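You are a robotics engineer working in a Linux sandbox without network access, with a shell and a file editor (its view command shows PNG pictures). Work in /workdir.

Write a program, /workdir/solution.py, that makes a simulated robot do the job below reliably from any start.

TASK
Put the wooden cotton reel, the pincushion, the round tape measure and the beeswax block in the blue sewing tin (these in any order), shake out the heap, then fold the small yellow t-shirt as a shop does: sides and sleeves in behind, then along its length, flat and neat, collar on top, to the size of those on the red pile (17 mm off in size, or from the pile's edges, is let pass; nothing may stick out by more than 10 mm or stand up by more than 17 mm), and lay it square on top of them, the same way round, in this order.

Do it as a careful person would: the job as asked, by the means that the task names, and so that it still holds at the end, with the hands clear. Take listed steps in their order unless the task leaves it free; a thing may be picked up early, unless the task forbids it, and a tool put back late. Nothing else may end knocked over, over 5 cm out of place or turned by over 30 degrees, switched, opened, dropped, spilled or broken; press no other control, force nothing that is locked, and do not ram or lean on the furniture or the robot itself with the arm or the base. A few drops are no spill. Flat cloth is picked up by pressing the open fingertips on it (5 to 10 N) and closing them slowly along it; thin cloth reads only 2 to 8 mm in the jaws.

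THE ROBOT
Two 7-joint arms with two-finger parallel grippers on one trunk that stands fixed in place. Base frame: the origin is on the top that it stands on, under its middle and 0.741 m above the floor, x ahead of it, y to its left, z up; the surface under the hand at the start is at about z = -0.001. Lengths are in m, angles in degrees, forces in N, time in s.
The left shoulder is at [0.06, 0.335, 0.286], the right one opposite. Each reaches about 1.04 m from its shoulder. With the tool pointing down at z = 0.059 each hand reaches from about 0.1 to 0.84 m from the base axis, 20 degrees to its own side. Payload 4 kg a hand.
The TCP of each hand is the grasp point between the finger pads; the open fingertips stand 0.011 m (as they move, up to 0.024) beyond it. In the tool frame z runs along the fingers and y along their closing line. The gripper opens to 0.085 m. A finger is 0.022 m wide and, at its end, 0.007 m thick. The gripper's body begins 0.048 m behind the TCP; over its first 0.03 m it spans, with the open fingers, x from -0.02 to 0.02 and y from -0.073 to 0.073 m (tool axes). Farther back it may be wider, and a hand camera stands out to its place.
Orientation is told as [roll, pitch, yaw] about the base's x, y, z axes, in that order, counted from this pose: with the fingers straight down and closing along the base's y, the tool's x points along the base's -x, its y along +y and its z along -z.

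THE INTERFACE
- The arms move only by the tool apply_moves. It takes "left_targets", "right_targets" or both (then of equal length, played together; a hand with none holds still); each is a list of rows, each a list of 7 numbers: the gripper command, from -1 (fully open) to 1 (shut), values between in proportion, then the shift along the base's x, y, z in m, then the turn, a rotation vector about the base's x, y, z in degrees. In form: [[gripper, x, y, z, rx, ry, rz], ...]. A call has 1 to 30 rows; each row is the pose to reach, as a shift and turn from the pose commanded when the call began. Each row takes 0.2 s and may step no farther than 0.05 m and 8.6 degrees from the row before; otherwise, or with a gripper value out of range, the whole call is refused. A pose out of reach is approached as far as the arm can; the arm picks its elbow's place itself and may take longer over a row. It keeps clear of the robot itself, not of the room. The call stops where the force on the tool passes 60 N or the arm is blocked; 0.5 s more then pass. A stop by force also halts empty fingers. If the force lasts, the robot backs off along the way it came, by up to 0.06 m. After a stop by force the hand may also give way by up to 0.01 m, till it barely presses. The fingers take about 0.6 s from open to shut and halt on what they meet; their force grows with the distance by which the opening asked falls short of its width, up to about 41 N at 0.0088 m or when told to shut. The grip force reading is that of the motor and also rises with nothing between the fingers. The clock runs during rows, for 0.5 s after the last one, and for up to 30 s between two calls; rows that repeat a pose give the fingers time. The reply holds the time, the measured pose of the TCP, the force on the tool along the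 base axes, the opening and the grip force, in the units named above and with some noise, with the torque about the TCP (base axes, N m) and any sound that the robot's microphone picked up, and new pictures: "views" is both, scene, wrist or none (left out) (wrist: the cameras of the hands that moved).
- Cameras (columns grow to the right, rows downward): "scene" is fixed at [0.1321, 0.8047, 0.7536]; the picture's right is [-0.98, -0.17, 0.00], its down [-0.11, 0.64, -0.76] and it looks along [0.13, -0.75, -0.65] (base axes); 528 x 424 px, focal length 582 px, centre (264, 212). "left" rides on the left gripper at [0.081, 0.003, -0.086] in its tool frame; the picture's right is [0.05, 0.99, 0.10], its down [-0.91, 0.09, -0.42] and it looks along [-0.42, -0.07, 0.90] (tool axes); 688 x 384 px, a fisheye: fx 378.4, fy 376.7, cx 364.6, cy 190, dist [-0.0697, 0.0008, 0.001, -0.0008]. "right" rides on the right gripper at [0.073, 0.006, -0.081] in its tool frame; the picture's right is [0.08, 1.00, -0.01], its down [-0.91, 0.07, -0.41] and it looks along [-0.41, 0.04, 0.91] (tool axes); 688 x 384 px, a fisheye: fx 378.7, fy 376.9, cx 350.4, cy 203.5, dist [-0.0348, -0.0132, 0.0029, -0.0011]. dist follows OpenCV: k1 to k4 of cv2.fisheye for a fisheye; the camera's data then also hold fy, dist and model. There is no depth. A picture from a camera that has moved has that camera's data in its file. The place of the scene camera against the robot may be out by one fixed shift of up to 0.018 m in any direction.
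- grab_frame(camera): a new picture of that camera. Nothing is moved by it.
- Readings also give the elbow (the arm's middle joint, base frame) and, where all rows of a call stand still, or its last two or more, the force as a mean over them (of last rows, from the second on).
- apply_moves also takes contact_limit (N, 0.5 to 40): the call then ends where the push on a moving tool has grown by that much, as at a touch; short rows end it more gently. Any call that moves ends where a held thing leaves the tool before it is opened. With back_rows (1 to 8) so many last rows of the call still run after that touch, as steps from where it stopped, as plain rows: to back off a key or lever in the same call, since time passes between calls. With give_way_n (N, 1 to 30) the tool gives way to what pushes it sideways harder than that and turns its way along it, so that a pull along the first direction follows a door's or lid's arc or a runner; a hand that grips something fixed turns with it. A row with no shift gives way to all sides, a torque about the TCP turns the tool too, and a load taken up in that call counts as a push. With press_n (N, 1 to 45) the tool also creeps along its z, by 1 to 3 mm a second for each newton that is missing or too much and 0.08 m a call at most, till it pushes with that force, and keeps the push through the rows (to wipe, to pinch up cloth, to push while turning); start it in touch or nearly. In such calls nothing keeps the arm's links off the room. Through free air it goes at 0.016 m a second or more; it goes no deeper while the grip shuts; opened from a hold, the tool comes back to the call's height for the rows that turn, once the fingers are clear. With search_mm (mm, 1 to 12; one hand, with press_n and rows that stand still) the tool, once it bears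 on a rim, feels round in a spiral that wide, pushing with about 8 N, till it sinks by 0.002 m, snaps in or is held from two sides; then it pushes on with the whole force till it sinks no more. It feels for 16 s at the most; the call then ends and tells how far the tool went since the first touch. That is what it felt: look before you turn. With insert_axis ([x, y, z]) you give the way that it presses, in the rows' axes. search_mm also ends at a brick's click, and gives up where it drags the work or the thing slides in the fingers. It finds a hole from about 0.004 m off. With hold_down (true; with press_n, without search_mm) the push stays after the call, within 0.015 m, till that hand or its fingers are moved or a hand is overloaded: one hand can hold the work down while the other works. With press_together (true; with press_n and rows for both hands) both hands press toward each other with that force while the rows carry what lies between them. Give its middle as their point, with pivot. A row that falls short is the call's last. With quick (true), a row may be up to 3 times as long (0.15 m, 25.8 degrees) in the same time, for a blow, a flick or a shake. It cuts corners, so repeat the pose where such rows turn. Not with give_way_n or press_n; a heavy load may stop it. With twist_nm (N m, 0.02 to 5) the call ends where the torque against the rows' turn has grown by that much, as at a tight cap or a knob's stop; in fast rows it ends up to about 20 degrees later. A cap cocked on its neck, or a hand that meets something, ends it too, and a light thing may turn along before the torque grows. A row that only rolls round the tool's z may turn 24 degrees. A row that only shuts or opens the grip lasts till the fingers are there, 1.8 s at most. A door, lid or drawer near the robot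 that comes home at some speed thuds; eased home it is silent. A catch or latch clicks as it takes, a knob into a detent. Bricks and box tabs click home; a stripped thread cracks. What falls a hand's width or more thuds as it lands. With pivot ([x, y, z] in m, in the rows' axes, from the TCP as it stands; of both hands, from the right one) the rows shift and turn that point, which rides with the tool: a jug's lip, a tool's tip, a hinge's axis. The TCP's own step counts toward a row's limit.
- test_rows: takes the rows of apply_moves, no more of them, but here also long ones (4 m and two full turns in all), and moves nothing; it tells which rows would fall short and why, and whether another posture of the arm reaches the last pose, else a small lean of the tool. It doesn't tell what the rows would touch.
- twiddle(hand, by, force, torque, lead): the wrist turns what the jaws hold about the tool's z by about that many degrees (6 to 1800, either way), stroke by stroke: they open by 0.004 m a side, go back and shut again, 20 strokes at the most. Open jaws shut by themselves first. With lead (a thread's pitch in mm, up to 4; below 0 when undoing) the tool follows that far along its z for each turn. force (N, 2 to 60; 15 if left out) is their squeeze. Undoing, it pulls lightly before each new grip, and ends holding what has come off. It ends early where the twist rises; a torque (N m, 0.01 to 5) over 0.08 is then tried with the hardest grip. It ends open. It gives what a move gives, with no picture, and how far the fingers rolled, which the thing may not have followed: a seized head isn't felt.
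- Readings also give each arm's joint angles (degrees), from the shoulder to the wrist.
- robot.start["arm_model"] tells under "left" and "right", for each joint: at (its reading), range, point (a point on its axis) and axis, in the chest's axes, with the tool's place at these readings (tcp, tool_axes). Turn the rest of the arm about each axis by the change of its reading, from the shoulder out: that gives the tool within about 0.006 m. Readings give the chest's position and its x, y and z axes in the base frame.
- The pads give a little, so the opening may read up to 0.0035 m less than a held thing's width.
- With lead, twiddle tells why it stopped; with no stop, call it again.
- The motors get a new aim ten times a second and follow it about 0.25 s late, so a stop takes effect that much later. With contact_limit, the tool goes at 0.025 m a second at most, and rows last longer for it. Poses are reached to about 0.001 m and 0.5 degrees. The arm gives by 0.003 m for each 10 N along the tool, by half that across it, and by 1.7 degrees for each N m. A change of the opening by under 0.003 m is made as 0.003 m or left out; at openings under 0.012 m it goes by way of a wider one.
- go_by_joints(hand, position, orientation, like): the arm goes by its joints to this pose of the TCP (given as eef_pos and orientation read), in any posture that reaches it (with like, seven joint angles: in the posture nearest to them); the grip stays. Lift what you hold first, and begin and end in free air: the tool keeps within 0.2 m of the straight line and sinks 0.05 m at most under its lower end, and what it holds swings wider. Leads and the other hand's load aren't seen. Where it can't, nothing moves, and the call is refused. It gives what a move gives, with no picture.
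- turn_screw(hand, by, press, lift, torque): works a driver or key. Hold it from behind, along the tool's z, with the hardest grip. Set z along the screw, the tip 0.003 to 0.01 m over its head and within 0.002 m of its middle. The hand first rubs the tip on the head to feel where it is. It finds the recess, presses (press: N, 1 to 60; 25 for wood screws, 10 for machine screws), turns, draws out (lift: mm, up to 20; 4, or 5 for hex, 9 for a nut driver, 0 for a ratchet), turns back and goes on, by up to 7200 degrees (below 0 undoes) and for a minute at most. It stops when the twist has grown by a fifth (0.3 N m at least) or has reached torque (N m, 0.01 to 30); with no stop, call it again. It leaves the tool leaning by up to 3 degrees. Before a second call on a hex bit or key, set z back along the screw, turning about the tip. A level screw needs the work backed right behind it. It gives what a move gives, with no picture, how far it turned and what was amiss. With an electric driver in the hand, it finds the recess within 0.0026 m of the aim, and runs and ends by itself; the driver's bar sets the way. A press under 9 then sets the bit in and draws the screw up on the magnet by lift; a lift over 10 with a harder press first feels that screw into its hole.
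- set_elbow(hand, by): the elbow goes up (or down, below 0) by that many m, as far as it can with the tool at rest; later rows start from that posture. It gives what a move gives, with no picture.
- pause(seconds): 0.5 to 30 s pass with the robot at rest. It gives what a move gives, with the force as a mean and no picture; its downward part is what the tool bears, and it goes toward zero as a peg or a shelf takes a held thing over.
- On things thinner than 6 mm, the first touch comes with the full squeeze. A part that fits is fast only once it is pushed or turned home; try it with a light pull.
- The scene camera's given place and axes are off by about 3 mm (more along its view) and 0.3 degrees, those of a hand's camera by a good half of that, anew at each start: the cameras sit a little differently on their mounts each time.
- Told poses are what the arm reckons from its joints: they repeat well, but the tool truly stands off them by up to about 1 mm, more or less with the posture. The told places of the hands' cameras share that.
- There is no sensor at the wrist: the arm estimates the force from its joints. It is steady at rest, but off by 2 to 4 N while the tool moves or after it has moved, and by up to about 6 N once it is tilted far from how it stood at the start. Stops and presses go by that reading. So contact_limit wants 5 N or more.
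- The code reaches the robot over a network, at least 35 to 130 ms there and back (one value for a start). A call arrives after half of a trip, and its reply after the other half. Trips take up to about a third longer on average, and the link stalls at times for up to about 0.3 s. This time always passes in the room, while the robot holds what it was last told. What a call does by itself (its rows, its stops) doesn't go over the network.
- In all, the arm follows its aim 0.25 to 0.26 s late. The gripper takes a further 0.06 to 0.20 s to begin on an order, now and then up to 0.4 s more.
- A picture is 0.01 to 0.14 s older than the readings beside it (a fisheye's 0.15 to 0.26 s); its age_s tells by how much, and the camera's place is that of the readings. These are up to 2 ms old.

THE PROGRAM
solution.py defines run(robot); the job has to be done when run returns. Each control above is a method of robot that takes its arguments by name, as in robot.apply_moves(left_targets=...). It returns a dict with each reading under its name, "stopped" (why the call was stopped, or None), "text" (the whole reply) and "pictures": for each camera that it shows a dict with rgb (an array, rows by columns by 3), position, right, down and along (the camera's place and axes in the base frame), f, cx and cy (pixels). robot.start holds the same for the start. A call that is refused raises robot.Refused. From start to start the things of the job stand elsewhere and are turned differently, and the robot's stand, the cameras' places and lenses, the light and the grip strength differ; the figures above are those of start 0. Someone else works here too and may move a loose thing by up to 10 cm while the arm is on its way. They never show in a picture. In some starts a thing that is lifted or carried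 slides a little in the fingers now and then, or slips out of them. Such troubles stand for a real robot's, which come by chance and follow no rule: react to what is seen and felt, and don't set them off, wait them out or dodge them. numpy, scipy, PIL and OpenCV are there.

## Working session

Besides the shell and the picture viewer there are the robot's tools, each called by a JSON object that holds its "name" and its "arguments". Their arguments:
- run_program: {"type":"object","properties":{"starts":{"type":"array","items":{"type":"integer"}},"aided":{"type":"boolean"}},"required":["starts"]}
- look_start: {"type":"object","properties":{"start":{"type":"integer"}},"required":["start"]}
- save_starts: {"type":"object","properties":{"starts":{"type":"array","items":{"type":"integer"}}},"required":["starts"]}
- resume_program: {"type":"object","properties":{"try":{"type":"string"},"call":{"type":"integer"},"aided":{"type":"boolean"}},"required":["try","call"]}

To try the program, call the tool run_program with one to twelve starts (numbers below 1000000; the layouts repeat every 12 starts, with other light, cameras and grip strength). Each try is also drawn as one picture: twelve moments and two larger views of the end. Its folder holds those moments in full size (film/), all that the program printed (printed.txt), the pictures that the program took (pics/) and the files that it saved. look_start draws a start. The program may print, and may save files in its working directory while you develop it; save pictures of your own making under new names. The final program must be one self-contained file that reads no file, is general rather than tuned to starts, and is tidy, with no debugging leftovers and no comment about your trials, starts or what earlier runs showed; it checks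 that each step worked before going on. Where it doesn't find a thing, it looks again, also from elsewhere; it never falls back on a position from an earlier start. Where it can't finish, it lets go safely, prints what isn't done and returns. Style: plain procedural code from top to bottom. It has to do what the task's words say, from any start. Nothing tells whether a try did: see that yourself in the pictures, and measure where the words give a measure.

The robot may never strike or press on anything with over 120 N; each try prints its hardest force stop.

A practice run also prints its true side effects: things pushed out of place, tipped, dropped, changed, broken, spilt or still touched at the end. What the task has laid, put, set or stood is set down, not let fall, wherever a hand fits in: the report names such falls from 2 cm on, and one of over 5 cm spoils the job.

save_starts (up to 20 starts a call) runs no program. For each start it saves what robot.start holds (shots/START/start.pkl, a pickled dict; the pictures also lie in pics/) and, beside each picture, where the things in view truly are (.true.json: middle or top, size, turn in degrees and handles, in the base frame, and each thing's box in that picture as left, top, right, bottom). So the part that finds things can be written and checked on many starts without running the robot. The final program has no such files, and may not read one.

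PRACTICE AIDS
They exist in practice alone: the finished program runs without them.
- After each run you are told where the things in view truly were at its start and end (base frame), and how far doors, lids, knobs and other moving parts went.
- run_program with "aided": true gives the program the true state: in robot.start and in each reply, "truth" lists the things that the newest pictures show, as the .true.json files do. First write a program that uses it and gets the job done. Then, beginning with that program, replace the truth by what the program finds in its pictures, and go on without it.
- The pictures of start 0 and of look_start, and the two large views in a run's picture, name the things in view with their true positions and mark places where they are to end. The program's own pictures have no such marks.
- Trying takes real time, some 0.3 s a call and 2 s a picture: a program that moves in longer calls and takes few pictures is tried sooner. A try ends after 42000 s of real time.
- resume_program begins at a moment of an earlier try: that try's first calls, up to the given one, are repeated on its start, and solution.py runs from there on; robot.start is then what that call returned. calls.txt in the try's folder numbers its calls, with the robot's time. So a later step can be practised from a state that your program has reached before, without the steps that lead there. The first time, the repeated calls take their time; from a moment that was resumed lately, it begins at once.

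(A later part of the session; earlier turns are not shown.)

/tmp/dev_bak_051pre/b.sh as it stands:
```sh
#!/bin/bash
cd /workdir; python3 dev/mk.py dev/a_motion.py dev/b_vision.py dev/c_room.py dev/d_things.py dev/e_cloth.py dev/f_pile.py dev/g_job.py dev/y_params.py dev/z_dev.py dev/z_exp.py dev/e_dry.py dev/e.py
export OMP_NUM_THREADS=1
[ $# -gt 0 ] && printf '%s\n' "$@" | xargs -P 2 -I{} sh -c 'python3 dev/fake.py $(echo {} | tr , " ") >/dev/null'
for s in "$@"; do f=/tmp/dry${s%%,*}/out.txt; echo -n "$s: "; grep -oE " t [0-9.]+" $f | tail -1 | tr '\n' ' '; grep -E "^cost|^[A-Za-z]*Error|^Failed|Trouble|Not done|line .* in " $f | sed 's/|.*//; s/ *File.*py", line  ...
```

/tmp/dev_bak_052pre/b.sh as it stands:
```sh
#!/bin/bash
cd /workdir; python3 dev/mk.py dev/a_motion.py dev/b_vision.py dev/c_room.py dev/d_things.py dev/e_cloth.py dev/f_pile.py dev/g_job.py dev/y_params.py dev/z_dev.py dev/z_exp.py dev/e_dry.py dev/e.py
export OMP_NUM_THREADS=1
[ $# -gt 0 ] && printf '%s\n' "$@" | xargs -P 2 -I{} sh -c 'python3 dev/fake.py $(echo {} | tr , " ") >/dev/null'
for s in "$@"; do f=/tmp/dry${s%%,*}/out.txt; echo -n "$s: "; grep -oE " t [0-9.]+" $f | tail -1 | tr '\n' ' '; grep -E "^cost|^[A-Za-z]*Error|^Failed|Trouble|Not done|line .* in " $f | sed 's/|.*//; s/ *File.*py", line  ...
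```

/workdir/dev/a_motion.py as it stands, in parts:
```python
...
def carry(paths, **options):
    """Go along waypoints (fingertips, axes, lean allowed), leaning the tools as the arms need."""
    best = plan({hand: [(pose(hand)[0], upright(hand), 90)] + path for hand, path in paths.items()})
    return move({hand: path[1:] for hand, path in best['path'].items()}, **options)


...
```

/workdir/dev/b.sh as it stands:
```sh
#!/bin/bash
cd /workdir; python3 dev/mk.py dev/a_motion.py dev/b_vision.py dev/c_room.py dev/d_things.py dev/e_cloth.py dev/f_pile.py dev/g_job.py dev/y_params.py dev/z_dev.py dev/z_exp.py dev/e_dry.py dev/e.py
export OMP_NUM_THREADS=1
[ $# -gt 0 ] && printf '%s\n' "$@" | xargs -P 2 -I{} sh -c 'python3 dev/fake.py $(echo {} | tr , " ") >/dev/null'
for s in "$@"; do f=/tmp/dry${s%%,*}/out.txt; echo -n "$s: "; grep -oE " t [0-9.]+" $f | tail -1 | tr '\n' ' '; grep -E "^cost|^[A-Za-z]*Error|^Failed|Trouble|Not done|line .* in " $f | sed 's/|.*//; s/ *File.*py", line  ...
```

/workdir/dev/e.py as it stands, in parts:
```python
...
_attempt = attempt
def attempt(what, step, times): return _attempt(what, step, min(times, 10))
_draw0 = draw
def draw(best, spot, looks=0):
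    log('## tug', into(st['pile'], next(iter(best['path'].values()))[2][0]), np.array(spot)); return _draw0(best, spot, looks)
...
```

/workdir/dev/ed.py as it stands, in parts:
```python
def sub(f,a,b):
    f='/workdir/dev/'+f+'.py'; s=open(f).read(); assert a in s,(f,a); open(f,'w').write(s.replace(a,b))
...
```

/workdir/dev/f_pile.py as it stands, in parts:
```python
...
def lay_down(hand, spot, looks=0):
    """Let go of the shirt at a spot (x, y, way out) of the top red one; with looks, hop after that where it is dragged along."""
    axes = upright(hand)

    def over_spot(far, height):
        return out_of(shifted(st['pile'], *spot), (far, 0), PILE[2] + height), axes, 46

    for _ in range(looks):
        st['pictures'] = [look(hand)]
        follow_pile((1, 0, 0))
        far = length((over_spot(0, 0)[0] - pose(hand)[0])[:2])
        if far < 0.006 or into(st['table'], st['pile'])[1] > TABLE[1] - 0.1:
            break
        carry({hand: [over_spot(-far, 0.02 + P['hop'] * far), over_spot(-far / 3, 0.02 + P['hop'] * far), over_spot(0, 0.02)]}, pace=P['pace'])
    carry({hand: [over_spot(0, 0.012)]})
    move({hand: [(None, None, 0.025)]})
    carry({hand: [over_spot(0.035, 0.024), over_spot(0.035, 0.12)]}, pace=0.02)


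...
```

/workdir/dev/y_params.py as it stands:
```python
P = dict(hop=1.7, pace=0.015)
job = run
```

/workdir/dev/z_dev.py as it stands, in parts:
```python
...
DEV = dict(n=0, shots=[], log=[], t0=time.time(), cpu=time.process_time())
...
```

```bash
cd /workdir && cat dev/e_cloth.py
```

```text
# ---------------------------------------------------------------- handling cloth

SIDE = {'left': 1, 'right': -1}
WIDTH, LENGTH = 0.17, 0.219         # between the creases of the sides, and from the shoulders to the last crease
DIAGONAL = 0.455                    # from a held sleeve to the held far corner of the hem

# The shirt's outline on the folding place: laid down by a sleeve and the far corner of the hem, and lying open.
ACROSS = np.array([(-124, 262), (-146, 184), (-110, 160), (-130, -236), (-112, -252), (-54, -184), (76, -100), (96, -142),
                   (172, -130), (180, -26), (154, 102), (86, 190), (-20, 240)]) / 1000
OPEN = np.array([(-200, -160), (45, -162), (35, -200), (110, -245), (175, -175), (222, -55), (222, 55), (175, 175),
                 (110, 245), (35, 200), (45, 162), (-200, 160)]) / 1000
STRIP = np.clip(OPEN, [-1, -WIDTH / 2], [1, WIDTH / 2])


def cloth_map(pictures, frame, height):
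    """Where the pictures show yellow cloth round a frame, and where they show the table at all."""
    yellow, known = from_above(pictures, yellowness, frame, REACH, height)
    yellow = cv2.morphologyEx(yellow * (free_room(out_of(frame, grid(REACH, CELL)), but='pile') > 0), cv2.MORPH_OPEN, disc(3))
    return (yellow > np.clip(0.48 * yellow.max(), 0.15, 0.22)).astype(np.uint8), known


def see_cloth(frame, points, height=0.004, heights=(0.42, 0.52, 0.6), rounds=3, steep=1):
    """The outline of the yellow cloth in a frame, from pictures of these points and of where it goes on beyond them."""
    pictures = []
    for _ in range(rounds):
        pictures += view(points, heights, enough=0.95, steep=steep)
        st['pictures'], (st['cloth'], known) = pictures, cloth_map(pictures, frame, height)
        outline = outline_of(st['cloth'])
        if outline is None or area(outline) < 0.002:
            outline, points = None, patch(frame, (-0.3, -0.3), (0.3, 0.3))
            continue
        unseen = ~known & (cv2.dilate(filled(outline).astype(np.uint8), disc(3)) > 0)
        if unseen.sum() < 25:
            break
        points = out_of(frame, grid(REACH, CELL)[~known & (cv2.dilate(unseen.astype(np.uint8), disc(15)) > 0)][::20], height)
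    if outline is None:
        raise Failed('the yellow shirt is not to be seen')
    return outline


def print_shows(outline):
    """Whether the newest map shows the shirt's print, which is on its front."""
    inner = cv2.erode(filled(outline).astype(np.uint8), disc(15))
    return (inner > st['cloth']).sum() * CELL ** 2 > 0.0006


def walk(outline, index, distance):
    """The place on an outline that lies this far on from one of its points, and the way out there."""
    smooth = ndimage.gaussian_filter1d(np.roll(outline, -index, 0), 3, axis=0, mode='wrap')
    run = np.cumsum(length(np.diff(smooth, axis=0, prepend=smooth[:1])))
    k = np.abs(run - distance % run[-1]).argmin()
    along = unit(smooth[(k + 10) % len(smooth)] - smooth[k - 10])
    return smooth[k], np.array([along[1], -along[0]])


def footing(place, out, cloth, inner=0.0, outer=0.04):
    """The nearest place on the cloth from which the fingers, so far in and out of it, stand on one level."""
    shifts = lattice((-0.036, -0.036), (0.036, 0.036), 19)
    under = placed(np.insert(place[:2] + shifts, 2, out, axis=1), lattice((-inner - 0.011, -0.015), (outer + 0.011, 0.015)))
    steps = sum(np.ptp(np.sign(beside(st[name], size, under)), axis=1) for name, size in (('board', BOARD), ('pile', PILE)))
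    depths = np.array([cv2.pointPolygonTest(cloth[:, :2].astype(np.float32), point, True) for point in place[:2] + shifts])
    return place + np.r_[shifts[(length(shifts) + 0.1 * steps + (depths < np.clip(depths[len(depths) // 2], 0.011, 0.016))).argmin()], 0]


def plan_pinch(spots, then={}, gap=0.04, sweep=1.0):
    """A plan to pinch up cloth at spots (place, bearing of the outer finger) and go on by the waypoints `then`.

    With a sweep of 1 the inner finger stays at the place while the outer one comes to it.
    """
    paths, shifts = {}, {}
    for hand, (place, out) in spots.items():
        shifts[hand], axes = sweep * gap / 2 * heading(out), tool(out + 90)
        middle = place + shifts[hand]
        middle[2] += level(patch(np.r_[middle[:2], out], (-gap / 2 - 0.008, -0.012), (gap / 2 + 0.008, 0.012)))
        paths[hand] = [(middle + up * UP, axes, slack) for up, slack in ((0.13, 46), (0.05, -35), (0, -35))] + then.get(hand, [])
    return dict(plan_either_way(paths, gap), shifts=shifts)


def pinch(best):
    """Pinch as planned, a little farther in where the jaws stay empty, and give the waypoints that are to follow."""
    begin(best)
    empty, middle = best['path'], np.mean([path[2][0] for path in best['path'].values()], 0)
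    for deeper in (0, 0.4, 0.8):
        inward = {hand: deeper * (0.025 * unit(middle - path[2][0]) - best['shifts'][hand]) for hand, path in empty.items()}
        move({hand: [(path[1][0] + inward[hand], path[1][1], best['gap'])] for hand, path in empty.items()})
        move({hand: [(path[2][0] + inward[hand] + 0.008 * UP, path[2][1])] for hand, path in empty.items()}, contact_limit=12)
        parts = np.r_[np.zeros(5), np.linspace(0, 1, 7)]
        rows = {hand + '_targets': [[grip_value(best['gap'] * (1 - part)), *(-part * best['shifts'][hand]), 0, 0, 0] for part in parts]
                for hand in empty}
        command('apply_moves', **rows, press_n=8)
        st['gap'].update(dict.fromkeys(empty, 0.0))
        empty = {hand: path for hand, path in empty.items() if jaw(hand) < 0.0008}
        expect(all(jaw(hand) < 0.017 for hand in best['path']), 'the fingers hold more than cloth')
        if not empty:
            return {hand: path[3:] for hand, path in best['path'].items()}
        move({hand: [(pose(hand)[0] + 0.012 * UP,), (None, None, 0.025)] for hand in empty})
    raise Failed('the fingers find no cloth')


def kept(moved):
    if not moved:
        raise Failed('the cloth left a hand')


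def release():
    """Lower whatever the hands hold, from high up toward the folding place, open them and go clear."""
    hands = [hand for hand in HANDS if holds(hand)]
    heights = {hand: pose(hand)[0][2] - st['table_z'] - level(pose(hand)[0]) for hand in hands}
    if max(heights.values(), default=0) > 0.05:
        lows = {hand: pose(hand)[0] + 0.5 * (heights[hand] > 0.2) * (at(st.get('place', st['tin'])) - pose(hand)[0]) for hand in hands}
        with contextlib.suppress(Failed):
            carry({hand: [(at(low, level(low) + 0.05), upright(hand), 86)] for hand, low in lows.items()})
    if hands:
        with contextlib.suppress(Failed):
            move({hand: [(None, None, 0.035)] for hand in hands})
            carry({hand: [(pose(hand)[0] + 0.12 * UP, upright(hand), 46)] for hand in hands})


def abreast(frame, width, stations, axes):
    """Waypoints for both hands side by side over a frame: (forward, height, lean allowed) each."""
    return {hand: [(out_of(frame, (x, SIDE[hand] * width / 2), height), axes[hand], slack) for x, height, slack in stations]
            for hand in HANDS}


def shake():
    swing = 0.035 * heading(st['place'][2])
    paths = {hand: [(pose(hand)[0] + f * swing, upright(hand), 60) for f in (1, 1, -1, -1, 1, 1, 0)] for hand in HANDS}
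    kept(carry(paths, pace=0.1, rest=3, quick=True))


def plan_tip(hand, frame, outline, tip, deep, closings, then=((0.0, 0.37, 60), (0.17, 0.29, 60), (-0.11, 0.04, 46))):
    """A plan to pinch the cloth a little way in from a tip of its outline, with the closing line turned from it by one of some angles."""
    inward = unit(outline[length(outline - tip) < 0.05].mean(0) - tip)
    place, cloth, gap = out_of(frame, tip + deep * inward), out_of(frame, outline), 0.02 + deep
    return cheapest((plan_pinch({hand: (footing(place, closing, cloth, gap / 2, gap / 2), closing)},
                                abreast(st['across'], DIAGONAL, then, dict.fromkeys(HANDS, tool(closing + 90))), gap, sweep=0)
                     for closing in frame[2] + bearing(inward) + np.array(closings)), BARRED)


def far_corner(frame, outline, way):
    """The corner of an outline that lies farthest toward a bearing."""
    along, across = into(np.r_[outline.mean(0), way - frame[2]], outline).T
    return outline[(along + 0.35 * np.abs(across)).argmax()]


def sleeve_tip(outline):
    """The likely tip of a sleeve of a tangled shirt: a sharp corner next to a deep notch, both rather on its far side."""
    hull = cv2.convexHull(outline.astype(np.float32))
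    notch = outline[([cv2.pointPolygonTest(hull, point, True) for point in outline] + 0.2 * outline[:, 0]).argmax()]
    blunt = cv2.GaussianBlur(filled(outline).astype(float), (0, 0), 0.02 / CELL)[tuple(np.round((outline.T + REACH) / CELL).astype(int))]
    return outline[(blunt + ((length(outline - notch) - 0.1) / 0.16) ** 2 - outline[:, 0]).argmin()]


def take_tip(frame, outline, tip):
    """Take a tip of the cloth with the left hand; where that is out of its reach, the right hand draws it nearer first."""
    deep, closings = 0.035 if level(out_of(frame, outline)) == PILE[2] else 0.018, (0, 45, -45, 90)
    best = plan_tip('left', frame, outline, tip, deep, closings)
    if best['cost'] >= BARRED:
        pinch(plan_tip('right', frame, outline, tip, deep, closings, then=()))
        frame, (start, _), axes = shifted(st['place'], 0.15, 0.2), pose('right'), upright('right')
        carry({'right': [(start + 0.08 * UP, axes, 60), (at(frame, 0.06), axes, 60)]})
        release()
        outline = see_cloth(frame, patch(frame, (-0.12, -0.12), (0.12, 0.12)), 0.01, rounds=1)
        best = plan_tip('left', frame, outline, far_corner(frame, outline, bearing(at(frame) - start)), 0.018, closings)
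    pinch(best)


def take_tail():
    """Let the shirt hang from the left hand, lay its lowest part on the table and take its tip with the right hand."""
    place, axes = st['place'], upright('left')
    path = [(pose('left')[0] + 0.1 * UP, axes, 46), (out_of(place, (-0.07, -0.1), 0.57), axes, 86),
            (out_of(place, (-0.08, -0.12), 0.52), axes, 86), (out_of(place, (0.06, 0.24), 0.24), axes, 60)]
    make_way('right', arm_balls('left', plan({'left': path}, True)['q']['left']).reshape(-1, 4))
    kept(carry({'left': path[:2]}, rest=2))
    kept(carry({'left': path[2:]}))
    frame = shifted(np.r_[path[3][0][:2], bearing(path[2][0] - path[3][0])], 0.3)
    see_cloth(frame, patch(frame, (-0.06, -0.13), (0.14, 0.13)), heights=(0.33, 0.42), rounds=1)
    cells, pieces = grid(REACH, CELL), st['cloth'] * filled(outline_of(cv2.dilate(st['cloth'], disc(20))))
    tip = cells.reshape(-1, 2)[(pieces * (length(cells - [-0.3, 0]) - 0.35 * cells[..., 1])).argmax()]
    outline = outline_of(pieces * (length(cells - tip) < 0.09))
    pinch(plan_tip('right', frame, outline, tip, 0.03, (90, 55, 125, 20)))


def lay_across():
    """Stretch the shirt between the hands, shake it out, lay it down and give its outline."""
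    axes = {hand: upright(hand) for hand in HANDS}
    raised = abreast(st['across'], DIAGONAL, [(0.0, 0.37, 60)], axes)
    kept(carry({hand: [(pose(hand)[0] + 0.06 * UP, axes[hand], 46)] + raised[hand] for hand in HANDS}))
    shake()
    carry(abreast(st['across'], DIAGONAL - 0.01, [(0.17, 0.31, 60), (0.17, 0.27, 60), (-0.11, 0.02, 35)], axes))
    release()
    return see_cloth(st['across'], patch(st['across'], (-0.1, -0.2), (0.2, 0.2)), 0.008, rounds=2)


def plan_shoulders(outline):
    """A plan to take the shoulders of a shirt that lies across, let it hang and lay it open."""
    place, spots = st['across'], {}
    cuff = (into(best_fit(outline, ACROSS, 24), outline) @ [0.8, -0.6]).argmax()
    for hand in HANDS:
        point, out = walk(outline, cuff, 0.286 + SIDE[hand] * 0.196)
        ways = [(footing(out_of(place, point - 0.028 * out), way, out_of(place, outline)), way)
                for way in place[2] + bearing(out) + np.array([0, 25, -25, 45, -45])]
        spots[hand] = cheapest((dict(plan_pinch({hand: way}), way=way) for way in ways), 15)['way']
    stations = [(0.03, 0.15, 60), (-0.1, 0.42, 60), *[(-0.23, 0.41, 60)] * 3, (-0.22, 0.36, 60), (-0.12, 0.3, 60), (0.15, 0.06, 46), (0.165, 0.008, 35)]
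    return plan_pinch(spots, abreast(st['place'], 0.344, stations, dict.fromkeys(HANDS, tool(place[2] + 90))))


def edge(outline, xs, side):
    """How far an outline reaches to one side at these places along it."""
    level = np.abs(outline[:, 0] - np.asarray(xs)[..., None]) < 1.5 * CELL
    return side * np.where(level, side * outline[:, 1], -1).max(-1)


def lined_up(frame, outline):
    """A frame along the shirt's middle with its origin half a shirt from the hem, and the outline in it."""
    for _ in range(3):
        hem = np.median(edge(outline[:, ::-1], np.linspace(-0.06, 0.06, 7), -1))
        xs = hem + np.linspace(0.06, 0.18, 7)
        slope, offset = np.polyfit(xs, (edge(outline, xs, 1) + edge(outline, xs, -1)) / 2, 1)
        shift = np.array([hem + 0.2, offset + slope * (hem + 0.2), np.degrees(np.arctan(slope))])
        frame, outline = shifted(frame, *shift), into(shift, outline)
    return frame, outline


def arc(start, reach, skew, out, end, lean, aside):
    """Waypoints that turn held cloth over a line `reach` inward of it, leave it `end` above the surface and go clear."""
    line, path = start - reach * heading(out), []
    end += level(patch(np.r_[line[:2], out], (-reach - 0.03, -0.02), (-reach + 0.03, 0.02)))
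    for angle in range(30, 181, 30):
        part = angle / 180
        across, up, _ = [reach - 0.004 * part, reach, 0] * heading(angle)
        path.append((line + across * heading(out) + (0.003 + 0.85 * up + end * part) * UP + min(1, 2 * part) * aside,
                     tool(out + 90 + skew, lean * max(0, 1.5 * part - 0.5), out), 46))
    away = path[-1][0] - 0.03 * heading(out)
    return path + [(away + up * UP, *path[-1][1:]) for up in (0.02, 0.1)]


def plan_fold(cloth, grips, out, end, gap, lean, stretch=0.0):
    """A plan to pinch cloth at two grips (place, distance from the fold, skew of the jaws) and fold it over."""
    places = [footing(place, out + skew, cloth, outer=gap) for place, _, skew in grips]
    grips = [(place, reach + (place - wanted) @ heading(out), skew) for place, (wanted, reach, skew) in zip(places, grips)]
    middle = (grips[0][0] + grips[1][0]) / 2
    order = sorted((HANDS, HANDS[::-1]), key=lambda hands: sum(length(grip[0] - shoulder(hand)) ** 2 for hand, grip in zip(hands, grips)))
    plans = (plan_pinch({hand: (place, out + skew) for hand, (place, _, skew) in zip(hands, grips)},
                        {hand: arc(*grip, out, end, lean, stretch * unit(grip[0] - middle)) for hand, grip in zip(hands, grips)}, gap)
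             for hands in order)
    return cheapest(map(dearer, plans, (0, lack(length(places[0] - places[1]), 0.25, 0.01))), 20)


def plan_side(frame, outline, side, line):
    """A plan to fold a side in by its hem and its sleeve."""
    sleeve = np.arange(0.03, 0.14, 0.004)
    cuff = sleeve[(ndimage.uniform_filter1d(side * edge(outline, sleeve, side), 7) + 0.15 * sleeve).argmax()]
    hem = np.median(edge(outline[:, ::-1], side * np.linspace(0.1, 0.13, 5), -1))

    def grip(x, deep, more, skew=0):
        y = edge(outline, max(x, hem + 0.035), side) - side * deep
        return out_of(frame, (x, y)), side * (y - line) + more, side * skew

    return cheapest((plan_fold(out_of(frame, outline), [grip(hem + 0.04 - skew / 4000, 0.024, 0.003, skew), grip(cuff, deep, 0.005)], frame[2] + 90 * side, 0.012, 0.04, 30)
                     for skew, deep in ((0, 0.024), (35, 0.024), (0, 0.045), (55, 0.024), (80, 0.024), (35, 0.06))), 60)


def plan_length(frame, outline):
    """A plan to fold the collar end over the hem end by the shoulders."""
    xs = np.r_[-0.17:-0.08:0.02, 0.08:0.17:0.02]
    slope, offset = np.polyfit(xs, (edge(outline, xs, 1) + edge(outline, xs, -1)) / 2, 1)
    shift = np.array([0, offset, np.degrees(np.arctan(slope))])
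    frame, outline, ys = shifted(frame, *shift), into(shift, outline), np.array([-0.068, 0.068])
    xs, line = edge(outline[:, ::-1], ys, 1), outline[:, 0].max() - LENGTH
    return cheapest((plan_fold(out_of(frame, outline), [(out_of(frame, (x, y), 0.003), x - line, skew) for x, y, skew in zip(xs - deep, ys, skews)],
                               frame[2], 0.015, gap, 10, 0.007)
                     for skews in ((0, 0), (0, 35), (-35, 0)) for deep, gap in ((0.04, 0.05), (0.035, 0.036))), 60)


def lead_cloth(best):
    """Pinch cloth, lead it as planned and take the last two steps with open fingers."""
    then = pinch(best)
    kept(follow({hand: path[:-2] for hand, path in then.items()}, 0.03))
    move({hand: [(None, None, 0.025)] for hand in then})
    follow({hand: path[-2:] for hand, path in then.items()}, 0.02)


def stroke(frame, start, end, height, gap=0.025, closings=(90, 0, 45, 135), rise=0.0):
    """Set the open fingertips down at a spot in a frame and lead them to another, if a hand gets there."""
    stations = [(start, 0.12, 46), (start, 0.05, -35), (start, 0, -35), *[(end, rise, -35)] * 3, (end, 0.05, -35), (end, 0.12, 46)]
    paths = [[(out_of(frame, spot, height + up), tool(frame[2] + closing + 90), slack) for spot, up, slack in stations] for closing in closings]
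    best = cheapest((plan_either_way({hand: path}, gap) for path in paths for hand in HANDS), 30)
    with contextlib.suppress(Failed):
        begin(best)
        move({hand: [(*waypoint, gap) for waypoint in path[1:]] for hand, path in best['path'].items()}, 0.025)


def packet_of(frame, outline):
    """The frame of a folded shirt (x toward the collar, as about in the given frame) and the outline in it."""
    for _ in range(3):
        middle = (outline.min(0) + outline.max(0)) / 2
        xs, ys = middle[0] + np.linspace(-0.085, 0.05, 12), middle[1] + np.linspace(-0.07, 0.07, 12)
        left, right, fold = edge(outline, xs, 1), edge(outline, xs, -1), edge(outline[:, ::-1], ys, -1)
        slope = (np.polyfit(xs, left, 1)[0] + np.polyfit(xs, right, 1)[0] - np.polyfit(ys, fold, 1)[0]) / 3
        shift = np.array([(np.median(fold) + outline[:, 0].max()) / 2, np.median(left + right) / 2, np.degrees(np.arctan(slope))])
        frame, outline = shifted(frame, *shift), into(shift, outline)
    return frame, outline
```

```bash
cd /workdir && cat dev/z_dev.py dev/z_exp.py dev/e_dry.py dev/ed.py dev/t.sh
```

```text
# ======== development harness
import builtins, pickle, time, traceback
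np.set_printoptions(precision=3, suppress=True, linewidth=200)
DEV = dict(n=0, shots=[], log=[], t0=time.time(), cpu=time.process_time())
def log(*a):
    with open('out.txt', 'a') as f: builtins.print(*a, file=f)
def keep():
    DEV.setdefault('states', {})[DEV['n']] = pickle.dumps({k: v for k, v in st.items() if k not in ('robot', 'now', 'arm')})
_command = command
def command(name, **arguments):
    t = time.time(); t0 = st['now']['t']; cpu = time.process_time() - DEV['cpu']
    r = _command(name, **arguments)
    DEV['n'] += 1; DEV['cpu'] = time.process_time()
    hands = [h for h in HANDS if h + '_targets' in arguments or arguments.get('hand') == h]
    s = f"[{DEV['n']}] {name[:5]} {time.time()-t:.0f}s t {r['t']} +{r['t']-t0:.1f}" + (f' cpu {cpu:.1f}' if cpu > 0.5 else '')
    for h in hands: s += f" | {h[0]} {pose(h)[0]} lean {np.degrees(np.arccos(min(1,-pose(h)[1][2,2]))):.0f} gap {r[h+'_finger_gap']} F {r[h+'_ft_force']} q {[round(x) for x in r[h+'_joint angles']]}"
    log(s)
    for l in r['text'].split('\n'):
        if l and not l.startswith(('t:', 'left_', 'right_', 'chest', 'left joints allow', 'right joints allow', 'truth', 'hardest', 'stops so')): log('    !!', l[:200])
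    return r
def snap(*cams, tag=''):
    for c in cams:
        r = st['robot'].grab_frame(camera=c)
        DEV['n'] += 1
        DEV['shots'].append(dict(r['pictures'][c], cam=c, tag=tag, call=DEV['n'], truth=r.get('truth'), gap=dict(st['gap']), reading={k: v for k, v in st['now'].items() if k not in ('pictures', 'text', 'truth')}))
        tr = [x for x in r.get('truth') or [] if 'yellow' in x['name']]
        if tr: DEV['shirt'] = tr[0]
        log(f"[{DEV['n']}] snap#{len(DEV['shots'])-1} {c} {tag}", *[f"top {x['top_z']} open {x['lies_open']} own {x['own_corners']} neck {x['neck']}" for x in tr[:1] if c == cams[-1]])
    return DEV['shots'][-1]
def look(hand):
    p = snap(hand); p['hidden'] = robot_in(p, hand); return p
_view = view
def view(points, *args, **options):
    ps = _view(points, *args, **options)
    for p in ps: p.update(group=DEV['n'], mid=points.mean(0), level=max(0.008, points[0, 2] - st['table_z']))
    return ps
def dev_finish():
    pickle.dump(DEV['shots'], open('shots.pkl', 'wb'))
    pickle.dump({k: v for k, v in st.items() if k not in ('robot', 'now')}, open('st.pkl', 'wb'))
    log('real total', round(time.time() - DEV['t0']))
def run(robot):
    st.update(robot=robot, now=robot.start, boxes={})
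    st['gap'] = {h: (0.0 if jaw(h) < 0.02 else jaw(h)) for h in HANDS}
    read_arms(robot.start if 'arm_model' in robot.start else ARM0)
    read_cameras(robot.start if robot.start['t'] == 0 else {'pictures': {h: snap(h) for h in HANDS}})
    try: main()
    except Exception: log(traceback.format_exc())
    finally: dev_finish()
def why(best):
    for hand, q in best['q'].items():
        b = arm_balls(hand, q); o = arm_balls(OTHER[hand], best['q'][OTHER[hand]]) if OTHER[hand] in best['q'] else arm_balls(OTHER[hand], joints(OTHER[hand]))[:5]
        miss = length(kinematics(hand, q)[0] - [p for p, _ in best['path'][hand]])
        for k, (s, g, og, jr) in enumerate(zip(strain(hand, q, miss < 0.002, o), room_gap(b), ball_gap(b, o), joint_room(hand, q))):
            if s > 8: log(f'why {hand[0]}{k}/{len(q)} s {s:.0f} room {g:.3f} other {og:.3f} joint {jr:.0f} miss {miss[k]:.3f}', q[k].round().astype(int), best['path'][hand][k][0])
def layout(i, zt):
    global A
    st.update(table=np.array(LAY[i][0]), table_z=zt); A = st['table'][2] - 90
    st['boxes'] = {k.replace('folded red t-shirt', 'pile'): (np.array(f), s) for k, (f, s) in LAY[i][1].items() if k not in ('mending board', 'blue sewing tin')}
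    st['board'] = np.array(LAY[i][1]['mending board'][0]); st['tin'] = np.array(LAY[i][1]['blue sewing tin'][0]) + [0, 0, 90]
def T(u, v, h=0): return out_of(st['table'], (u, v), h)
def go(hand, p, axes, slack=0):
    begin(plan({hand: [(p, axes, slack)]}, True))
def own(i):
    s = DEV['shirt']; return np.array((s['own_corners'] + [s['neck']])[i])
def true_things(frame=None):
    st.setdefault('things', {})
    for p in view(patch(st['board'], (-0.15, -0.1), (0.15, 0.1), 0.02) if frame is None else patch(frame, (-0.1, -0.1), (0.1, 0.1), 0.02), heights=(0.33, 0.42), most=1):
        for t in p['truth']:
            for name in SIZES:
                if name in t['name']: st['things'][name] = np.r_[t['centre'][:2], t['yaw']]
            if t['name'] == 'blue sewing tin': st['tin'] = np.r_[t['centre'][:2], t['yaw'] + 90]
            if t['name'] == 'mending board': st['board'] = np.r_[t['centre'][:2], t['yaw']]
def observe(target, balls):
    eyes = np.array([T(u, v, h) for u in np.arange(0.3, 0.8, 0.05) for v in np.arange(0.2, 0.8, 0.05) for h in (0.15, 0.22, 0.3)])
    d = target - eyes
    axes = np.array([tool(bearing(x), np.degrees(np.arccos(-unit(x)[2])) + 12, bearing(x)) for x in d])
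    q, there = postures('right', eyes, axes, 0)
    cost = strain('right', q, there, balls) + 20 * np.abs(length(d) - 0.3) + BARRED * (ball_gap(arm_balls('right', q)[:, 6:], balls) < 0.04)
    cost += np.abs(q - joints('right')).max(1) / 40
    for i in np.argsort(cost)[:12]:
        if go_to_posture('right', q[i]): log('cost observer', cost[i], into(st['table'], eyes[i])); break
def measure(pile, hand='left', top=0.06):
    ps = view(patch(pile, (-0.16, -0.15), (0.16, 0.15), top), heights=(0.42, 0.5), most=1); hand = ps[0]['cam']
    tip, axes = pose(hand)
    for k in (1, 0):
        ways = [plan({hand: [(*pose(hand), 0), (tip + d * unit(axes[:, k] * [1, 1, 0]), axes, 0)]}) for d in (0.08, -0.08)]
        move({hand: cheapest(ways)['path'][hand][1:]}, rest=1); ps.append(look(hand))
    for p in ps: p.update(group=-DEV['n'], mid=at(pile), level=top)
    return ps
print = log
def traced(name, show=lambda r: ''):
    f = globals()[name]
    def g(*a, **k):
        r = f(*a, **k); log('##', name, 'call', DEV['n'], show(r)); keep(); return r
    globals()[name] = g
_begin = begin
def begin(best):
    if best['cost'] > 40: log('cost', round(best['cost']), traceback.extract_stack()[-4].name); why(best)
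    try: _begin(best)
    except Failed: log('goal', {h: (q[0], best['path'][h][0][0]) for h, q in best['q'].items()}, [joints(h) for h in HANDS]); raise
_overlap = overlap
def overlap(a, b):
    r = _overlap(a, b)
    if traceback.extract_stack(limit=2)[0].name != '<lambda>': log('## overlap', round(r, 2))
    return r
def finish_measure():
    with contextlib.suppress(Exception): measure(st['pile'])
if 'DRY' in globals():
    SEEN = pickle.load(open('/workdir/dev/seen.pkl', 'rb'))
    def survey():
        n, zt = which(); st.update(SEEN[n % 12]); mind_lamp(-0.011); [view(patch(st['table'], (a, 0.1), (a + 0.675, 0.68), 0.04), heights=(0.45, 0.55, 0.62), most=2, enough=0.88) for a in (0.05, 0.725)]; feel_table(); st['table_z'] = {31: -0.01, 23: -0.01}.get(n, zt); mind_lamp(st['table_z'])
    def see_things(): see_tin(st['board']); st['things'] = {}
    def fill_tin(): see_things()
    def see_tin(near): st['tin'] = near if near is not st['board'] else st['tin']; view(patch(near, (-0.14, -0.11), (0.14, 0.11), 0.02), (0.36, 0.42), enough=0.9)
    def place_tin(*a): return True
    def follow_pile(ways=0): st['pile'][:] = shifted(st['pile'], P.pop('drawn', 0))
    P['drawn'] = -0.025
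    def see_pile(): view(patch(st['pile'], (-0.14, -0.12), (0.14, 0.12), PILE[2]), (0.4, 0.48), steep=4)
    FAKE = dict(take_tail=[np.array([[-50, 50], [-50, -50], [60, 0]]) / 1000], lay_across=[ACROSS], spread=[OPEN], fold=[np.clip(OPEN, [-1, -0.092], 1), np.clip(OPEN, [-1, -0.092], [1, 0.092])], see_packet=[CORNERS * [0.9, 1], CORNERS, CORNERS])
    OFFS = [0, (0.036, 0.012, 4), (0, 0, 0)]; _draw = draw
    def draw(*a, **k): _draw(*a, **k); DEV['draws'] = DEV.get('draws', 0) + 1
    BULGES = [((0.08, -0.1), (0, 0.012)), ((-0.12, 0), (0.009, 0))]
    def bulge(o, k=0): return np.array(BULGES.pop() if BULGES and DEV.get('draws') else np.zeros((2, 2)))
    def print_shows(o): return len(FAKE['see_packet']) < 3
    def see_cloth(frame, points, height=0.004, heights=(0.42, 0.52, 0.6), rounds=3, steep=1):
        who = traceback.extract_stack()[-3].name
        o = into(frame, out_of(np.r_[st['heap'], st['table'][2] - 65], [(0.125, 0), (0, 0.08), (-0.09, 0.04), (-0.09, -0.04), (0, -0.08)]))
        if FAKE.get(who): o = FAKE[who].pop(0)
        elif who == 'see_packet': o = into(frame, out_of(shifted(st['pile'], *OFFS[min(DEV.get('draws', 0), 2)]), CORNERS))
        view(points, heights, enough=0.95, steep=steep); st['cloth'] = filled(o).astype(np.uint8); return outline_of(filled(o))
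def sub(f,a,b):
    f='/workdir/dev/'+f+'.py'; s=open(f).read(); assert a in s,(f,a); open(f,'w').write(s.replace(a,b))
def cut(f,a,b,new):
    f='/workdir/dev/'+f+'.py'; s=open(f).read(); i=s.index(a); j=s.index(b,i) if b else len(s); open(f,'w').write(s[:i]+new+s[j:])
#!/bin/bash
# troubles of a run
cd /workdir; for d in runs/$1_*; do echo "${d##*start}: $(cat $d/out.txt $d/printed.txt 2>/dev/null | grep -E "Trouble|Not done|^Done|Error|leant on" | sed 's/Trouble with folding the shirt onto the pile: //; s/the shirt //; s/ *!! //' | tr '\n' ';')"; done
```

```bash
cd /workdir && python3 - <<'E'
exec(open('dev/ed.py').read())
sub('f_pile',"carry({hand: [over_spot(-far, 0.02 + P['hop'] * far), over_spot(-far / 3, 0.02 + P['hop'] * far), over_spot(0, 0.02)]}, pace=P['pace'])",
"carry({hand: [over_spot(-far, 0.02 + 1.2 * far), over_spot(-far / 3, 0.02 + 1.2 * far), over_spot(0, 0.02)]}, pace=0.015)")
sub('y_params',"P = dict(hop=1.7, pace=0.015)","P = dict()")
E
grep -n "P\['" dev/[a-g]_*.py | grep -v e_dry; time dev/b.sh 0 1 2 3 4 5 6 7 8 9 10 11
```

```text
0:  t 816.4 Trouble with folding the shirt onto the pile: the folded shirt is out of shape;Trouble with folding the shirt onto the pile: the shirt is still tangled;Trouble with folding the shirt onto the pile: the shirt is still tangled;Trouble with folding the shirt onto the pile: the shirt is still tangled;Trouble with folding the shirt onto the pile: the shirt is still tangled;Trouble with folding the shirt onto the pile: the

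1:  t 643.3 cost 1023 draw;Trouble with drawing the shirt: the arms do not reach;

2:  t 918.5 Trouble with folding the shirt onto the pile: the folded shirt is out of shape;Trouble with folding the shirt onto the pile: the shirt is still tangled;Trouble with folding the shirt onto the pile: the shirt is still tangled;Trouble with folding the shirt onto the pile: the shirt is still tangled;Trouble with folding the shirt onto the pile: the shirt is still tangled;Trouble with folding the shirt onto the pile: the

3:  t 669.7 cost 1020 draw;Trouble with drawing the shirt: the arms do not reach;

4:  t 629.6 cost 1016 draw;Trouble with drawing the shirt: the arms do not reach;

5:  t 839.5 Trouble with folding the shirt onto the pile: the folded shirt is out of shape;Trouble with folding the shirt onto the pile: the shirt is still tangled;Trouble with folding the shirt onto the pile: the shirt is still tangled;Trouble with folding the shirt onto the pile: the shirt is still tangled;Trouble with folding the shirt onto the pile: the shirt is still tangled;Trouble with folding the shirt onto the pile: the

6:  t 893.2 Trouble with folding the shirt onto the pile: the folded shirt is out of shape;Trouble with folding the shirt onto the pile: the shirt is still tangled;Trouble with folding the shirt onto the pile: the shirt is still tangled;Trouble with folding the shirt onto the pile: the shirt is still tangled;Trouble with folding the shirt onto the pile: the shirt is still tangled;Trouble with folding the shirt onto the pile: the

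7:  t 1042.6 Trouble with folding the shirt onto the pile: the folded shirt is out of shape;Trouble with folding the shirt onto the pile: the shirt is still tangled;Trouble with folding the shirt onto the pile: the shirt is still tangled;Trouble with folding the shirt onto the pile: the shirt is still tangled;Trouble with folding the shirt onto the pile: the shirt is still tangled;Trouble with folding the shirt onto the pile: the

8:  t 830.2 Trouble with folding the shirt onto the pile: the folded shirt is out of shape;Trouble with folding the shirt onto the pile: the shirt is still tangled;Trouble with folding the shirt onto the pile: the shirt is still tangled;Trouble with folding the shirt onto the pile: the shirt is still tangled;Trouble with folding the shirt onto the pile: the shirt is still tangled;Trouble with folding the shirt onto the pile: the

9:  t 902.3 Trouble with folding the shirt onto the pile: the folded shirt is out of shape;Trouble with folding the shirt onto the pile: the shirt is still tangled;Trouble with folding the shirt onto the pile: the shirt is still tangled;Trouble with folding the shirt onto the pile: the shirt is still tangled;Trouble with folding the shirt onto the pile: the shirt is still tangled;Trouble with folding the shirt onto the pile: the

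10:  t 911.4 Trouble with folding the shirt onto the pile: the folded shirt is out of shape;Trouble with folding the shirt onto the pile: the shirt is still tangled;Trouble with folding the shirt onto the pile: the shirt is still tangled;Trouble with folding the shirt onto the pile: the shirt is still tangled;Trouble with folding the shirt onto the pile: the shirt is still tangled;Trouble with folding the shirt onto the pile: the

11:  t 789.8 cost 1016 draw;Trouble with drawing the shirt: the arms do not reach;

real	6m39.598s
user	11m41.131s
sys	0m29.593s
```

```bash
cd /workdir && grep -E "^##|cost|why|Trouble|Done|Not done" /tmp/dry0/out.txt | head -50; echo ------; grep -E "^##|cost|why|Trouble|Done|Not done" /tmp/dry1/out.txt | tail -40
```

```text
## survey call 16 (array([  0.777,  -0.317, 100.5  ]), -0.001)
## see_things call 18 []
## fill_tin call 18 
## see_pile call 20 [ 0.075  0.527 -8.87 ]
## choose_place call 20 (array([0.61 , 0.295]), np.float64(0.0), array([ 0.027, -0.03 ]))
## see_cloth call 22 
## best_landing call 22 (None, 29, 0)
## move_tin call 33 [ 0.473  0.695 10.5  ]
## see_cloth call 37 
## see_cloth call 45 
## see_cloth call 58 
## overlap 1.0
## overlap 0.77
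## see_cloth call 72 
## overlap 1.0
## spread call 72 
## see_cloth call 85 
## see_cloth call 96 
## see_cloth call 106 
## overlap 0.9
## see_packet call 106 (array([ 0.221, -0.293]), -161, array([0.198, 0.182]))
## see_cloth call 111 
## overlap 1.0
## see_packet call 111 (array([ 0.221, -0.294]), -161, array([0.22 , 0.182]))
## bulge call 111 [[0. 0.]
## see_pile call 113 [ 0.075  0.527 -8.87 ]
## best_landing call 113 (None, 35, 0)
## see_cloth call 115 
## overlap 1.0
## see_packet call 115 (array([ 0.221, -0.294]), -161, array([0.22 , 0.182]))
## tug [ 0.325 -0.258] [ -0.06   0.   180.  ]
## follow_pile call 123 (array([ 0.05 ,  0.531, -8.87 ]), array([-0.025, -0.   ]), 0)
## follow_pile call 125 (array([ 0.05 ,  0.531, -8.87 ]), array([-0.025, -0.   ]), 0)
## see_cloth call 130 
## overlap 0.71
Trouble with folding the shirt onto the pile: the folded shirt is out of shape
## see_cloth call 132 
## see_cloth call 141 
## see_cloth call 153 
## overlap 0.2
## overlap 0.2
Trouble with folding the shirt onto the pile: the shirt is still tangled
## see_cloth call 155 
## see_cloth call 163 
## see_cloth call 174 
## overlap 0.2
## overlap 0.2
Trouble with folding the shirt onto the pile: the shirt is still tangled
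## see_cloth call 176 
## see_cloth call 184 
------
## see_packet call 162 (array([0., 0.]), 0, array([0.221, 0.185]))
## follow_pile call 162 (array([  0.113,   0.51 , -28.395]), array([ 0.006, -0.025]), -21)
## see_stack call 162 (array([0., 0.]), 0, array([0.221, 0.185]))
## see_cloth call 166 
## overlap 0.99
## see_packet call 166 (array([0., 0.]), 0, array([0.221, 0.185]))
## follow_pile call 166 (array([  0.113,   0.51 , -28.395]), array([ 0.006, -0.025]), -21)
## see_stack call 166 (array([0., 0.]), 0, array([0.221, 0.185]))
## next_push call 166 [ 0.075 -0.091 90.     0.06 ]
## push call 172 (array([-0.008,  0.019]), -6)
## see_cloth call 176 
## overlap 1.0
## see_packet call 176 (array([-0.   ,  0.001]), 0, array([0.22 , 0.182]))
## next_push call 176 [ -0.075   0.091 -90.      0.024]
## push call 182 (array([0.001, 0.003]), 0)
## see_cloth call 186 
## overlap 0.99
## see_packet call 186 (array([0., 0.]), 0, array([0.221, 0.185]))
## see_cloth call 190 
## overlap 1.0
## see_packet call 190 (array([0.   , 0.001]), 0, array([0.22 , 0.182]))
## see_cloth call 224 
## overlap 1.0
## see_packet call 224 (array([0.   , 0.001]), 0, array([0.22 , 0.182]))
## bulge call 224 [[-0.12   0.   ]
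## see_cloth call 232 
## overlap 1.0
## see_packet call 232 (array([0.   , 0.001]), 0, array([0.22 , 0.182]))
## bulge call 232 [[ 0.08  -0.1  ]
## see_cloth call 240 
## overlap 1.0
## see_packet call 240 (array([0.   , 0.001]), 0, array([0.22 , 0.182]))
## bulge call 240 [[0. 0.]
## smooth_out call 240 
## bulge call 240 [[0. 0.]
## lay_on_pile call 240 
## move_tin call 254 [ 0.488  0.038 17.034]
## see_things call 256 []
## fill_tin call 256 
Done.
```

```bash
cd /workdir && for s in 1 3 4 11; do echo "== $s"; grep -E "^## (tug|see_packet|follow|push)|cost|why|Trouble|Done|Not done" /tmp/dry$s/out.txt | grep -B8 -A4 "Trouble" | cut -c1-170; done
```

```text
== 1
why l30/38 s 1000 room 0.068 other 0.524 joint 18 miss 0.005 [  -4   37   56  126  -34   65 -157] [0.242 0.44  0.085]
why l31/38 s 1000 room 0.064 other 0.524 joint 18 miss 0.005 [  -8   35   59  127  -30   64 -152] [0.208 0.459 0.096]
why l32/38 s 1000 room 0.061 other 0.524 joint 17 miss 0.005 [ -15   36   59  128  -28   62 -146] [0.173 0.478 0.092]
why l33/38 s 1000 room 0.052 other 0.524 joint 16 miss 0.005 [ -22   37   59  129  -27   59 -140] [0.138 0.496 0.084]
why l34/38 s 1000 room 0.044 other 0.524 joint 16 miss 0.005 [ -30   39   59  129  -26   57 -133] [0.104 0.515 0.075]
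why l35/38 s 1000 room 0.035 other 0.524 joint 17 miss 0.005 [ -37   41   58  128  -26   54 -128] [0.069 0.534 0.066]
why l36/38 s 1000 room 0.027 other 0.524 joint 12 miss 0.003 [ -46   36   57  133  -29   43 -117] [0.035 0.552 0.056]
why l37/38 s 1000 room 0.027 other 0.524 joint 17 miss 0.003 [ -57   38   56  128  -28   44 -110] [-0.018  0.581  0.056]
Trouble with drawing the shirt: the arms do not reach
## see_packet call 153 (array([0., 0.]), 0, array([0.221, 0.185]))
## follow_pile call 153 (array([  0.087,   0.524, -28.395]), array([-0.021, -0.015]), -21)
## push call 158 (array([ 0.006, -0.025]), -21)
## see_packet call 162 (array([0., 0.]), 0, array([0.221, 0.185]))
== 3
why l2/35 s 1011 room -0.002 other 0.524 joint 12 miss 0.000 [-28  34   0 133   0  13 127] [ 0.33   0.471 -0.003]
why l18/35 s 1000 room 0.026 other 0.524 joint 54 miss 0.003 [ -1  46  11  91 -26  31  69] [0.666 0.379 0.031]
why l19/35 s 1000 room 0.036 other 0.524 joint 50 miss 0.003 [  2  45  17  95 -29  28  59] [0.647 0.414 0.031]
why l30/35 s 1000 room 0.057 other 0.524 joint 15 miss 0.003 [ -8  29  55 130 -33  55  12] [0.242 0.473 0.088]
why l31/35 s 1000 room 0.046 other 0.524 joint 19 miss 0.005 [-22  36  52 126 -32  62  22] [0.203 0.483 0.08 ]
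why l32/35 s 1000 room 0.036 other 0.524 joint 17 miss 0.005 [-28  37  52 128 -31  59  29] [0.165 0.494 0.07 ]
why l33/35 s 1000 room 0.026 other 0.524 joint 15 miss 0.005 [-35  39  52 130 -30  56  36] [0.126 0.504 0.06 ]
why l34/35 s 1000 room 0.026 other 0.524 joint 16 miss 0.005 [-45  40  53 129 -27  54  44] [0.068 0.52  0.06 ]
Trouble with drawing the shirt: the arms do not reach
## see_packet call 156 (array([0.   , 0.001]), 0, array([0.22 , 0.182]))
## follow_pile call 156 (array([  0.184,   0.489, -15.133]), array([-0.022, -0.012]), -22)
## push call 161 (array([ 0.004, -0.023]), -22)
## see_packet call 165 (array([0.   , 0.001]), 0, array([0.22 , 0.182]))
== 4
## follow_pile call 137 (array([ 0.176, -0.113, 11.413]), array([-0.025, -0.   ]), 0)
## follow_pile call 139 (array([ 0.176, -0.113, 11.413]), array([-0.025, -0.   ]), 0)
## see_packet call 144 (array([0.036, 0.012]), -176, array([0.221, 0.183]))
## tug [0.146 0.02 ] [ -0.06   0.   180.  ]
cost 1016 draw
why l2/33 s 1010 room -0.002 other 0.243 joint 43 miss 0.000 [ 57  44   0 102   0  35  18] [ 0.315 -0.065 -0.002]
why l11/33 s 1000 room 0.084 other 0.389 joint 28 miss 0.003 [ 38  70 -18  38   9  61  65] [ 0.578 -0.236  0.032]
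why l12/33 s 1000 room 0.063 other 0.417 joint 34 miss 0.003 [ 37  67 -14  44   8  55  51] [ 0.603 -0.207  0.032]
Trouble with drawing the shirt: the arms do not reach
## see_packet call 148 (array([-0.,  0.]), 180, array([0.222, 0.184]))
## tug [ 0.11 -0.  ] [ -0.06   0.   180.  ]
## follow_pile call 157 (array([ 0.176, -0.113, 11.413]), array([-0.025, -0.   ]), 0)
## see_packet call 164 (array([0., 0.]), 0, array([0.221, 0.185]))
== 11
## follow_pile call 172 (array([-0.09 ,  0.159,  3.612]), array([-0.016, -0.005]), -40)
## follow_pile call 174 (array([-0.09 ,  0.159,  3.612]), array([-0.016, -0.005]), -40)
## see_packet call 179 (array([0.035, 0.01 ]), -174, array([0.226, 0.187]))
## tug [0.147 0.021] [ -0.06   0.   180.  ]
cost 1016 draw
why r2/38 s 1010 room -0.001 other 0.027 joint 21 miss 0.000 [ 102   49   19   91  -21   43 -154] [ 0.055  0.19  -0.002]
why r30/38 s 1000 room 0.072 other 0.039 joint 39 miss 0.003 [ 58  37 -33 106  17  30  -3] [0.084 0.17  0.087]
why r31/38 s 1000 room 0.068 other 0.032 joint 38 miss 0.003 [ 63  35 -32 107  17  30  -8] [0.045 0.168 0.097]
Trouble with drawing the shirt: the arms do not reach
## see_packet call 183 (array([-0.001,  0.   ]), -180, array([0.223, 0.184]))
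## tug [0.111 0.   ] [ -0.06   0.   180.  ]
## follow_pile call 191 (array([-0.09 ,  0.159,  3.612]), array([-0.016, -0.005]), -40)
## see_packet call 199 (array([0., 0.]), 0, array([0.221, 0.185]))
```

```bash
cd /workdir && python3 - <<'E'
exec(open('dev/ed.py').read())
sub('e_dry',"def draw(*a, **k): _draw(*a, **k); DEV['draws'] = DEV.get('draws', 0) + 1","def draw(*a, **k): r = _draw(*a, **k); DEV['draws'] = DEV.get('draws', 0) + 1; return r")
E
time dev/b.sh 0 1 2 3 4 5 6 7 8 9 10 11
```

```text
0:  t 568.1 
1:  t 662.7 
2:  t 573.6 
3:  t 689.1 
4:  t 609.7 
5:  t 567.2 
6:  t 595.0 
7:  t 723.5 
8:  t 612.0 
9:  t 596.8 
10:  t 525.5 
11:  t 751.9 
real	6m9.743s
user	10m35.831s
sys	0m27.720s
```

```bash
cd /workdir && sed -i 's/min(times, 10)/min(times, 5)/' dev/e_main.py && cp dev/e_main.py dev/e.py && dev/b.sh; grep -c "" solution.py
```

```text
2029
```

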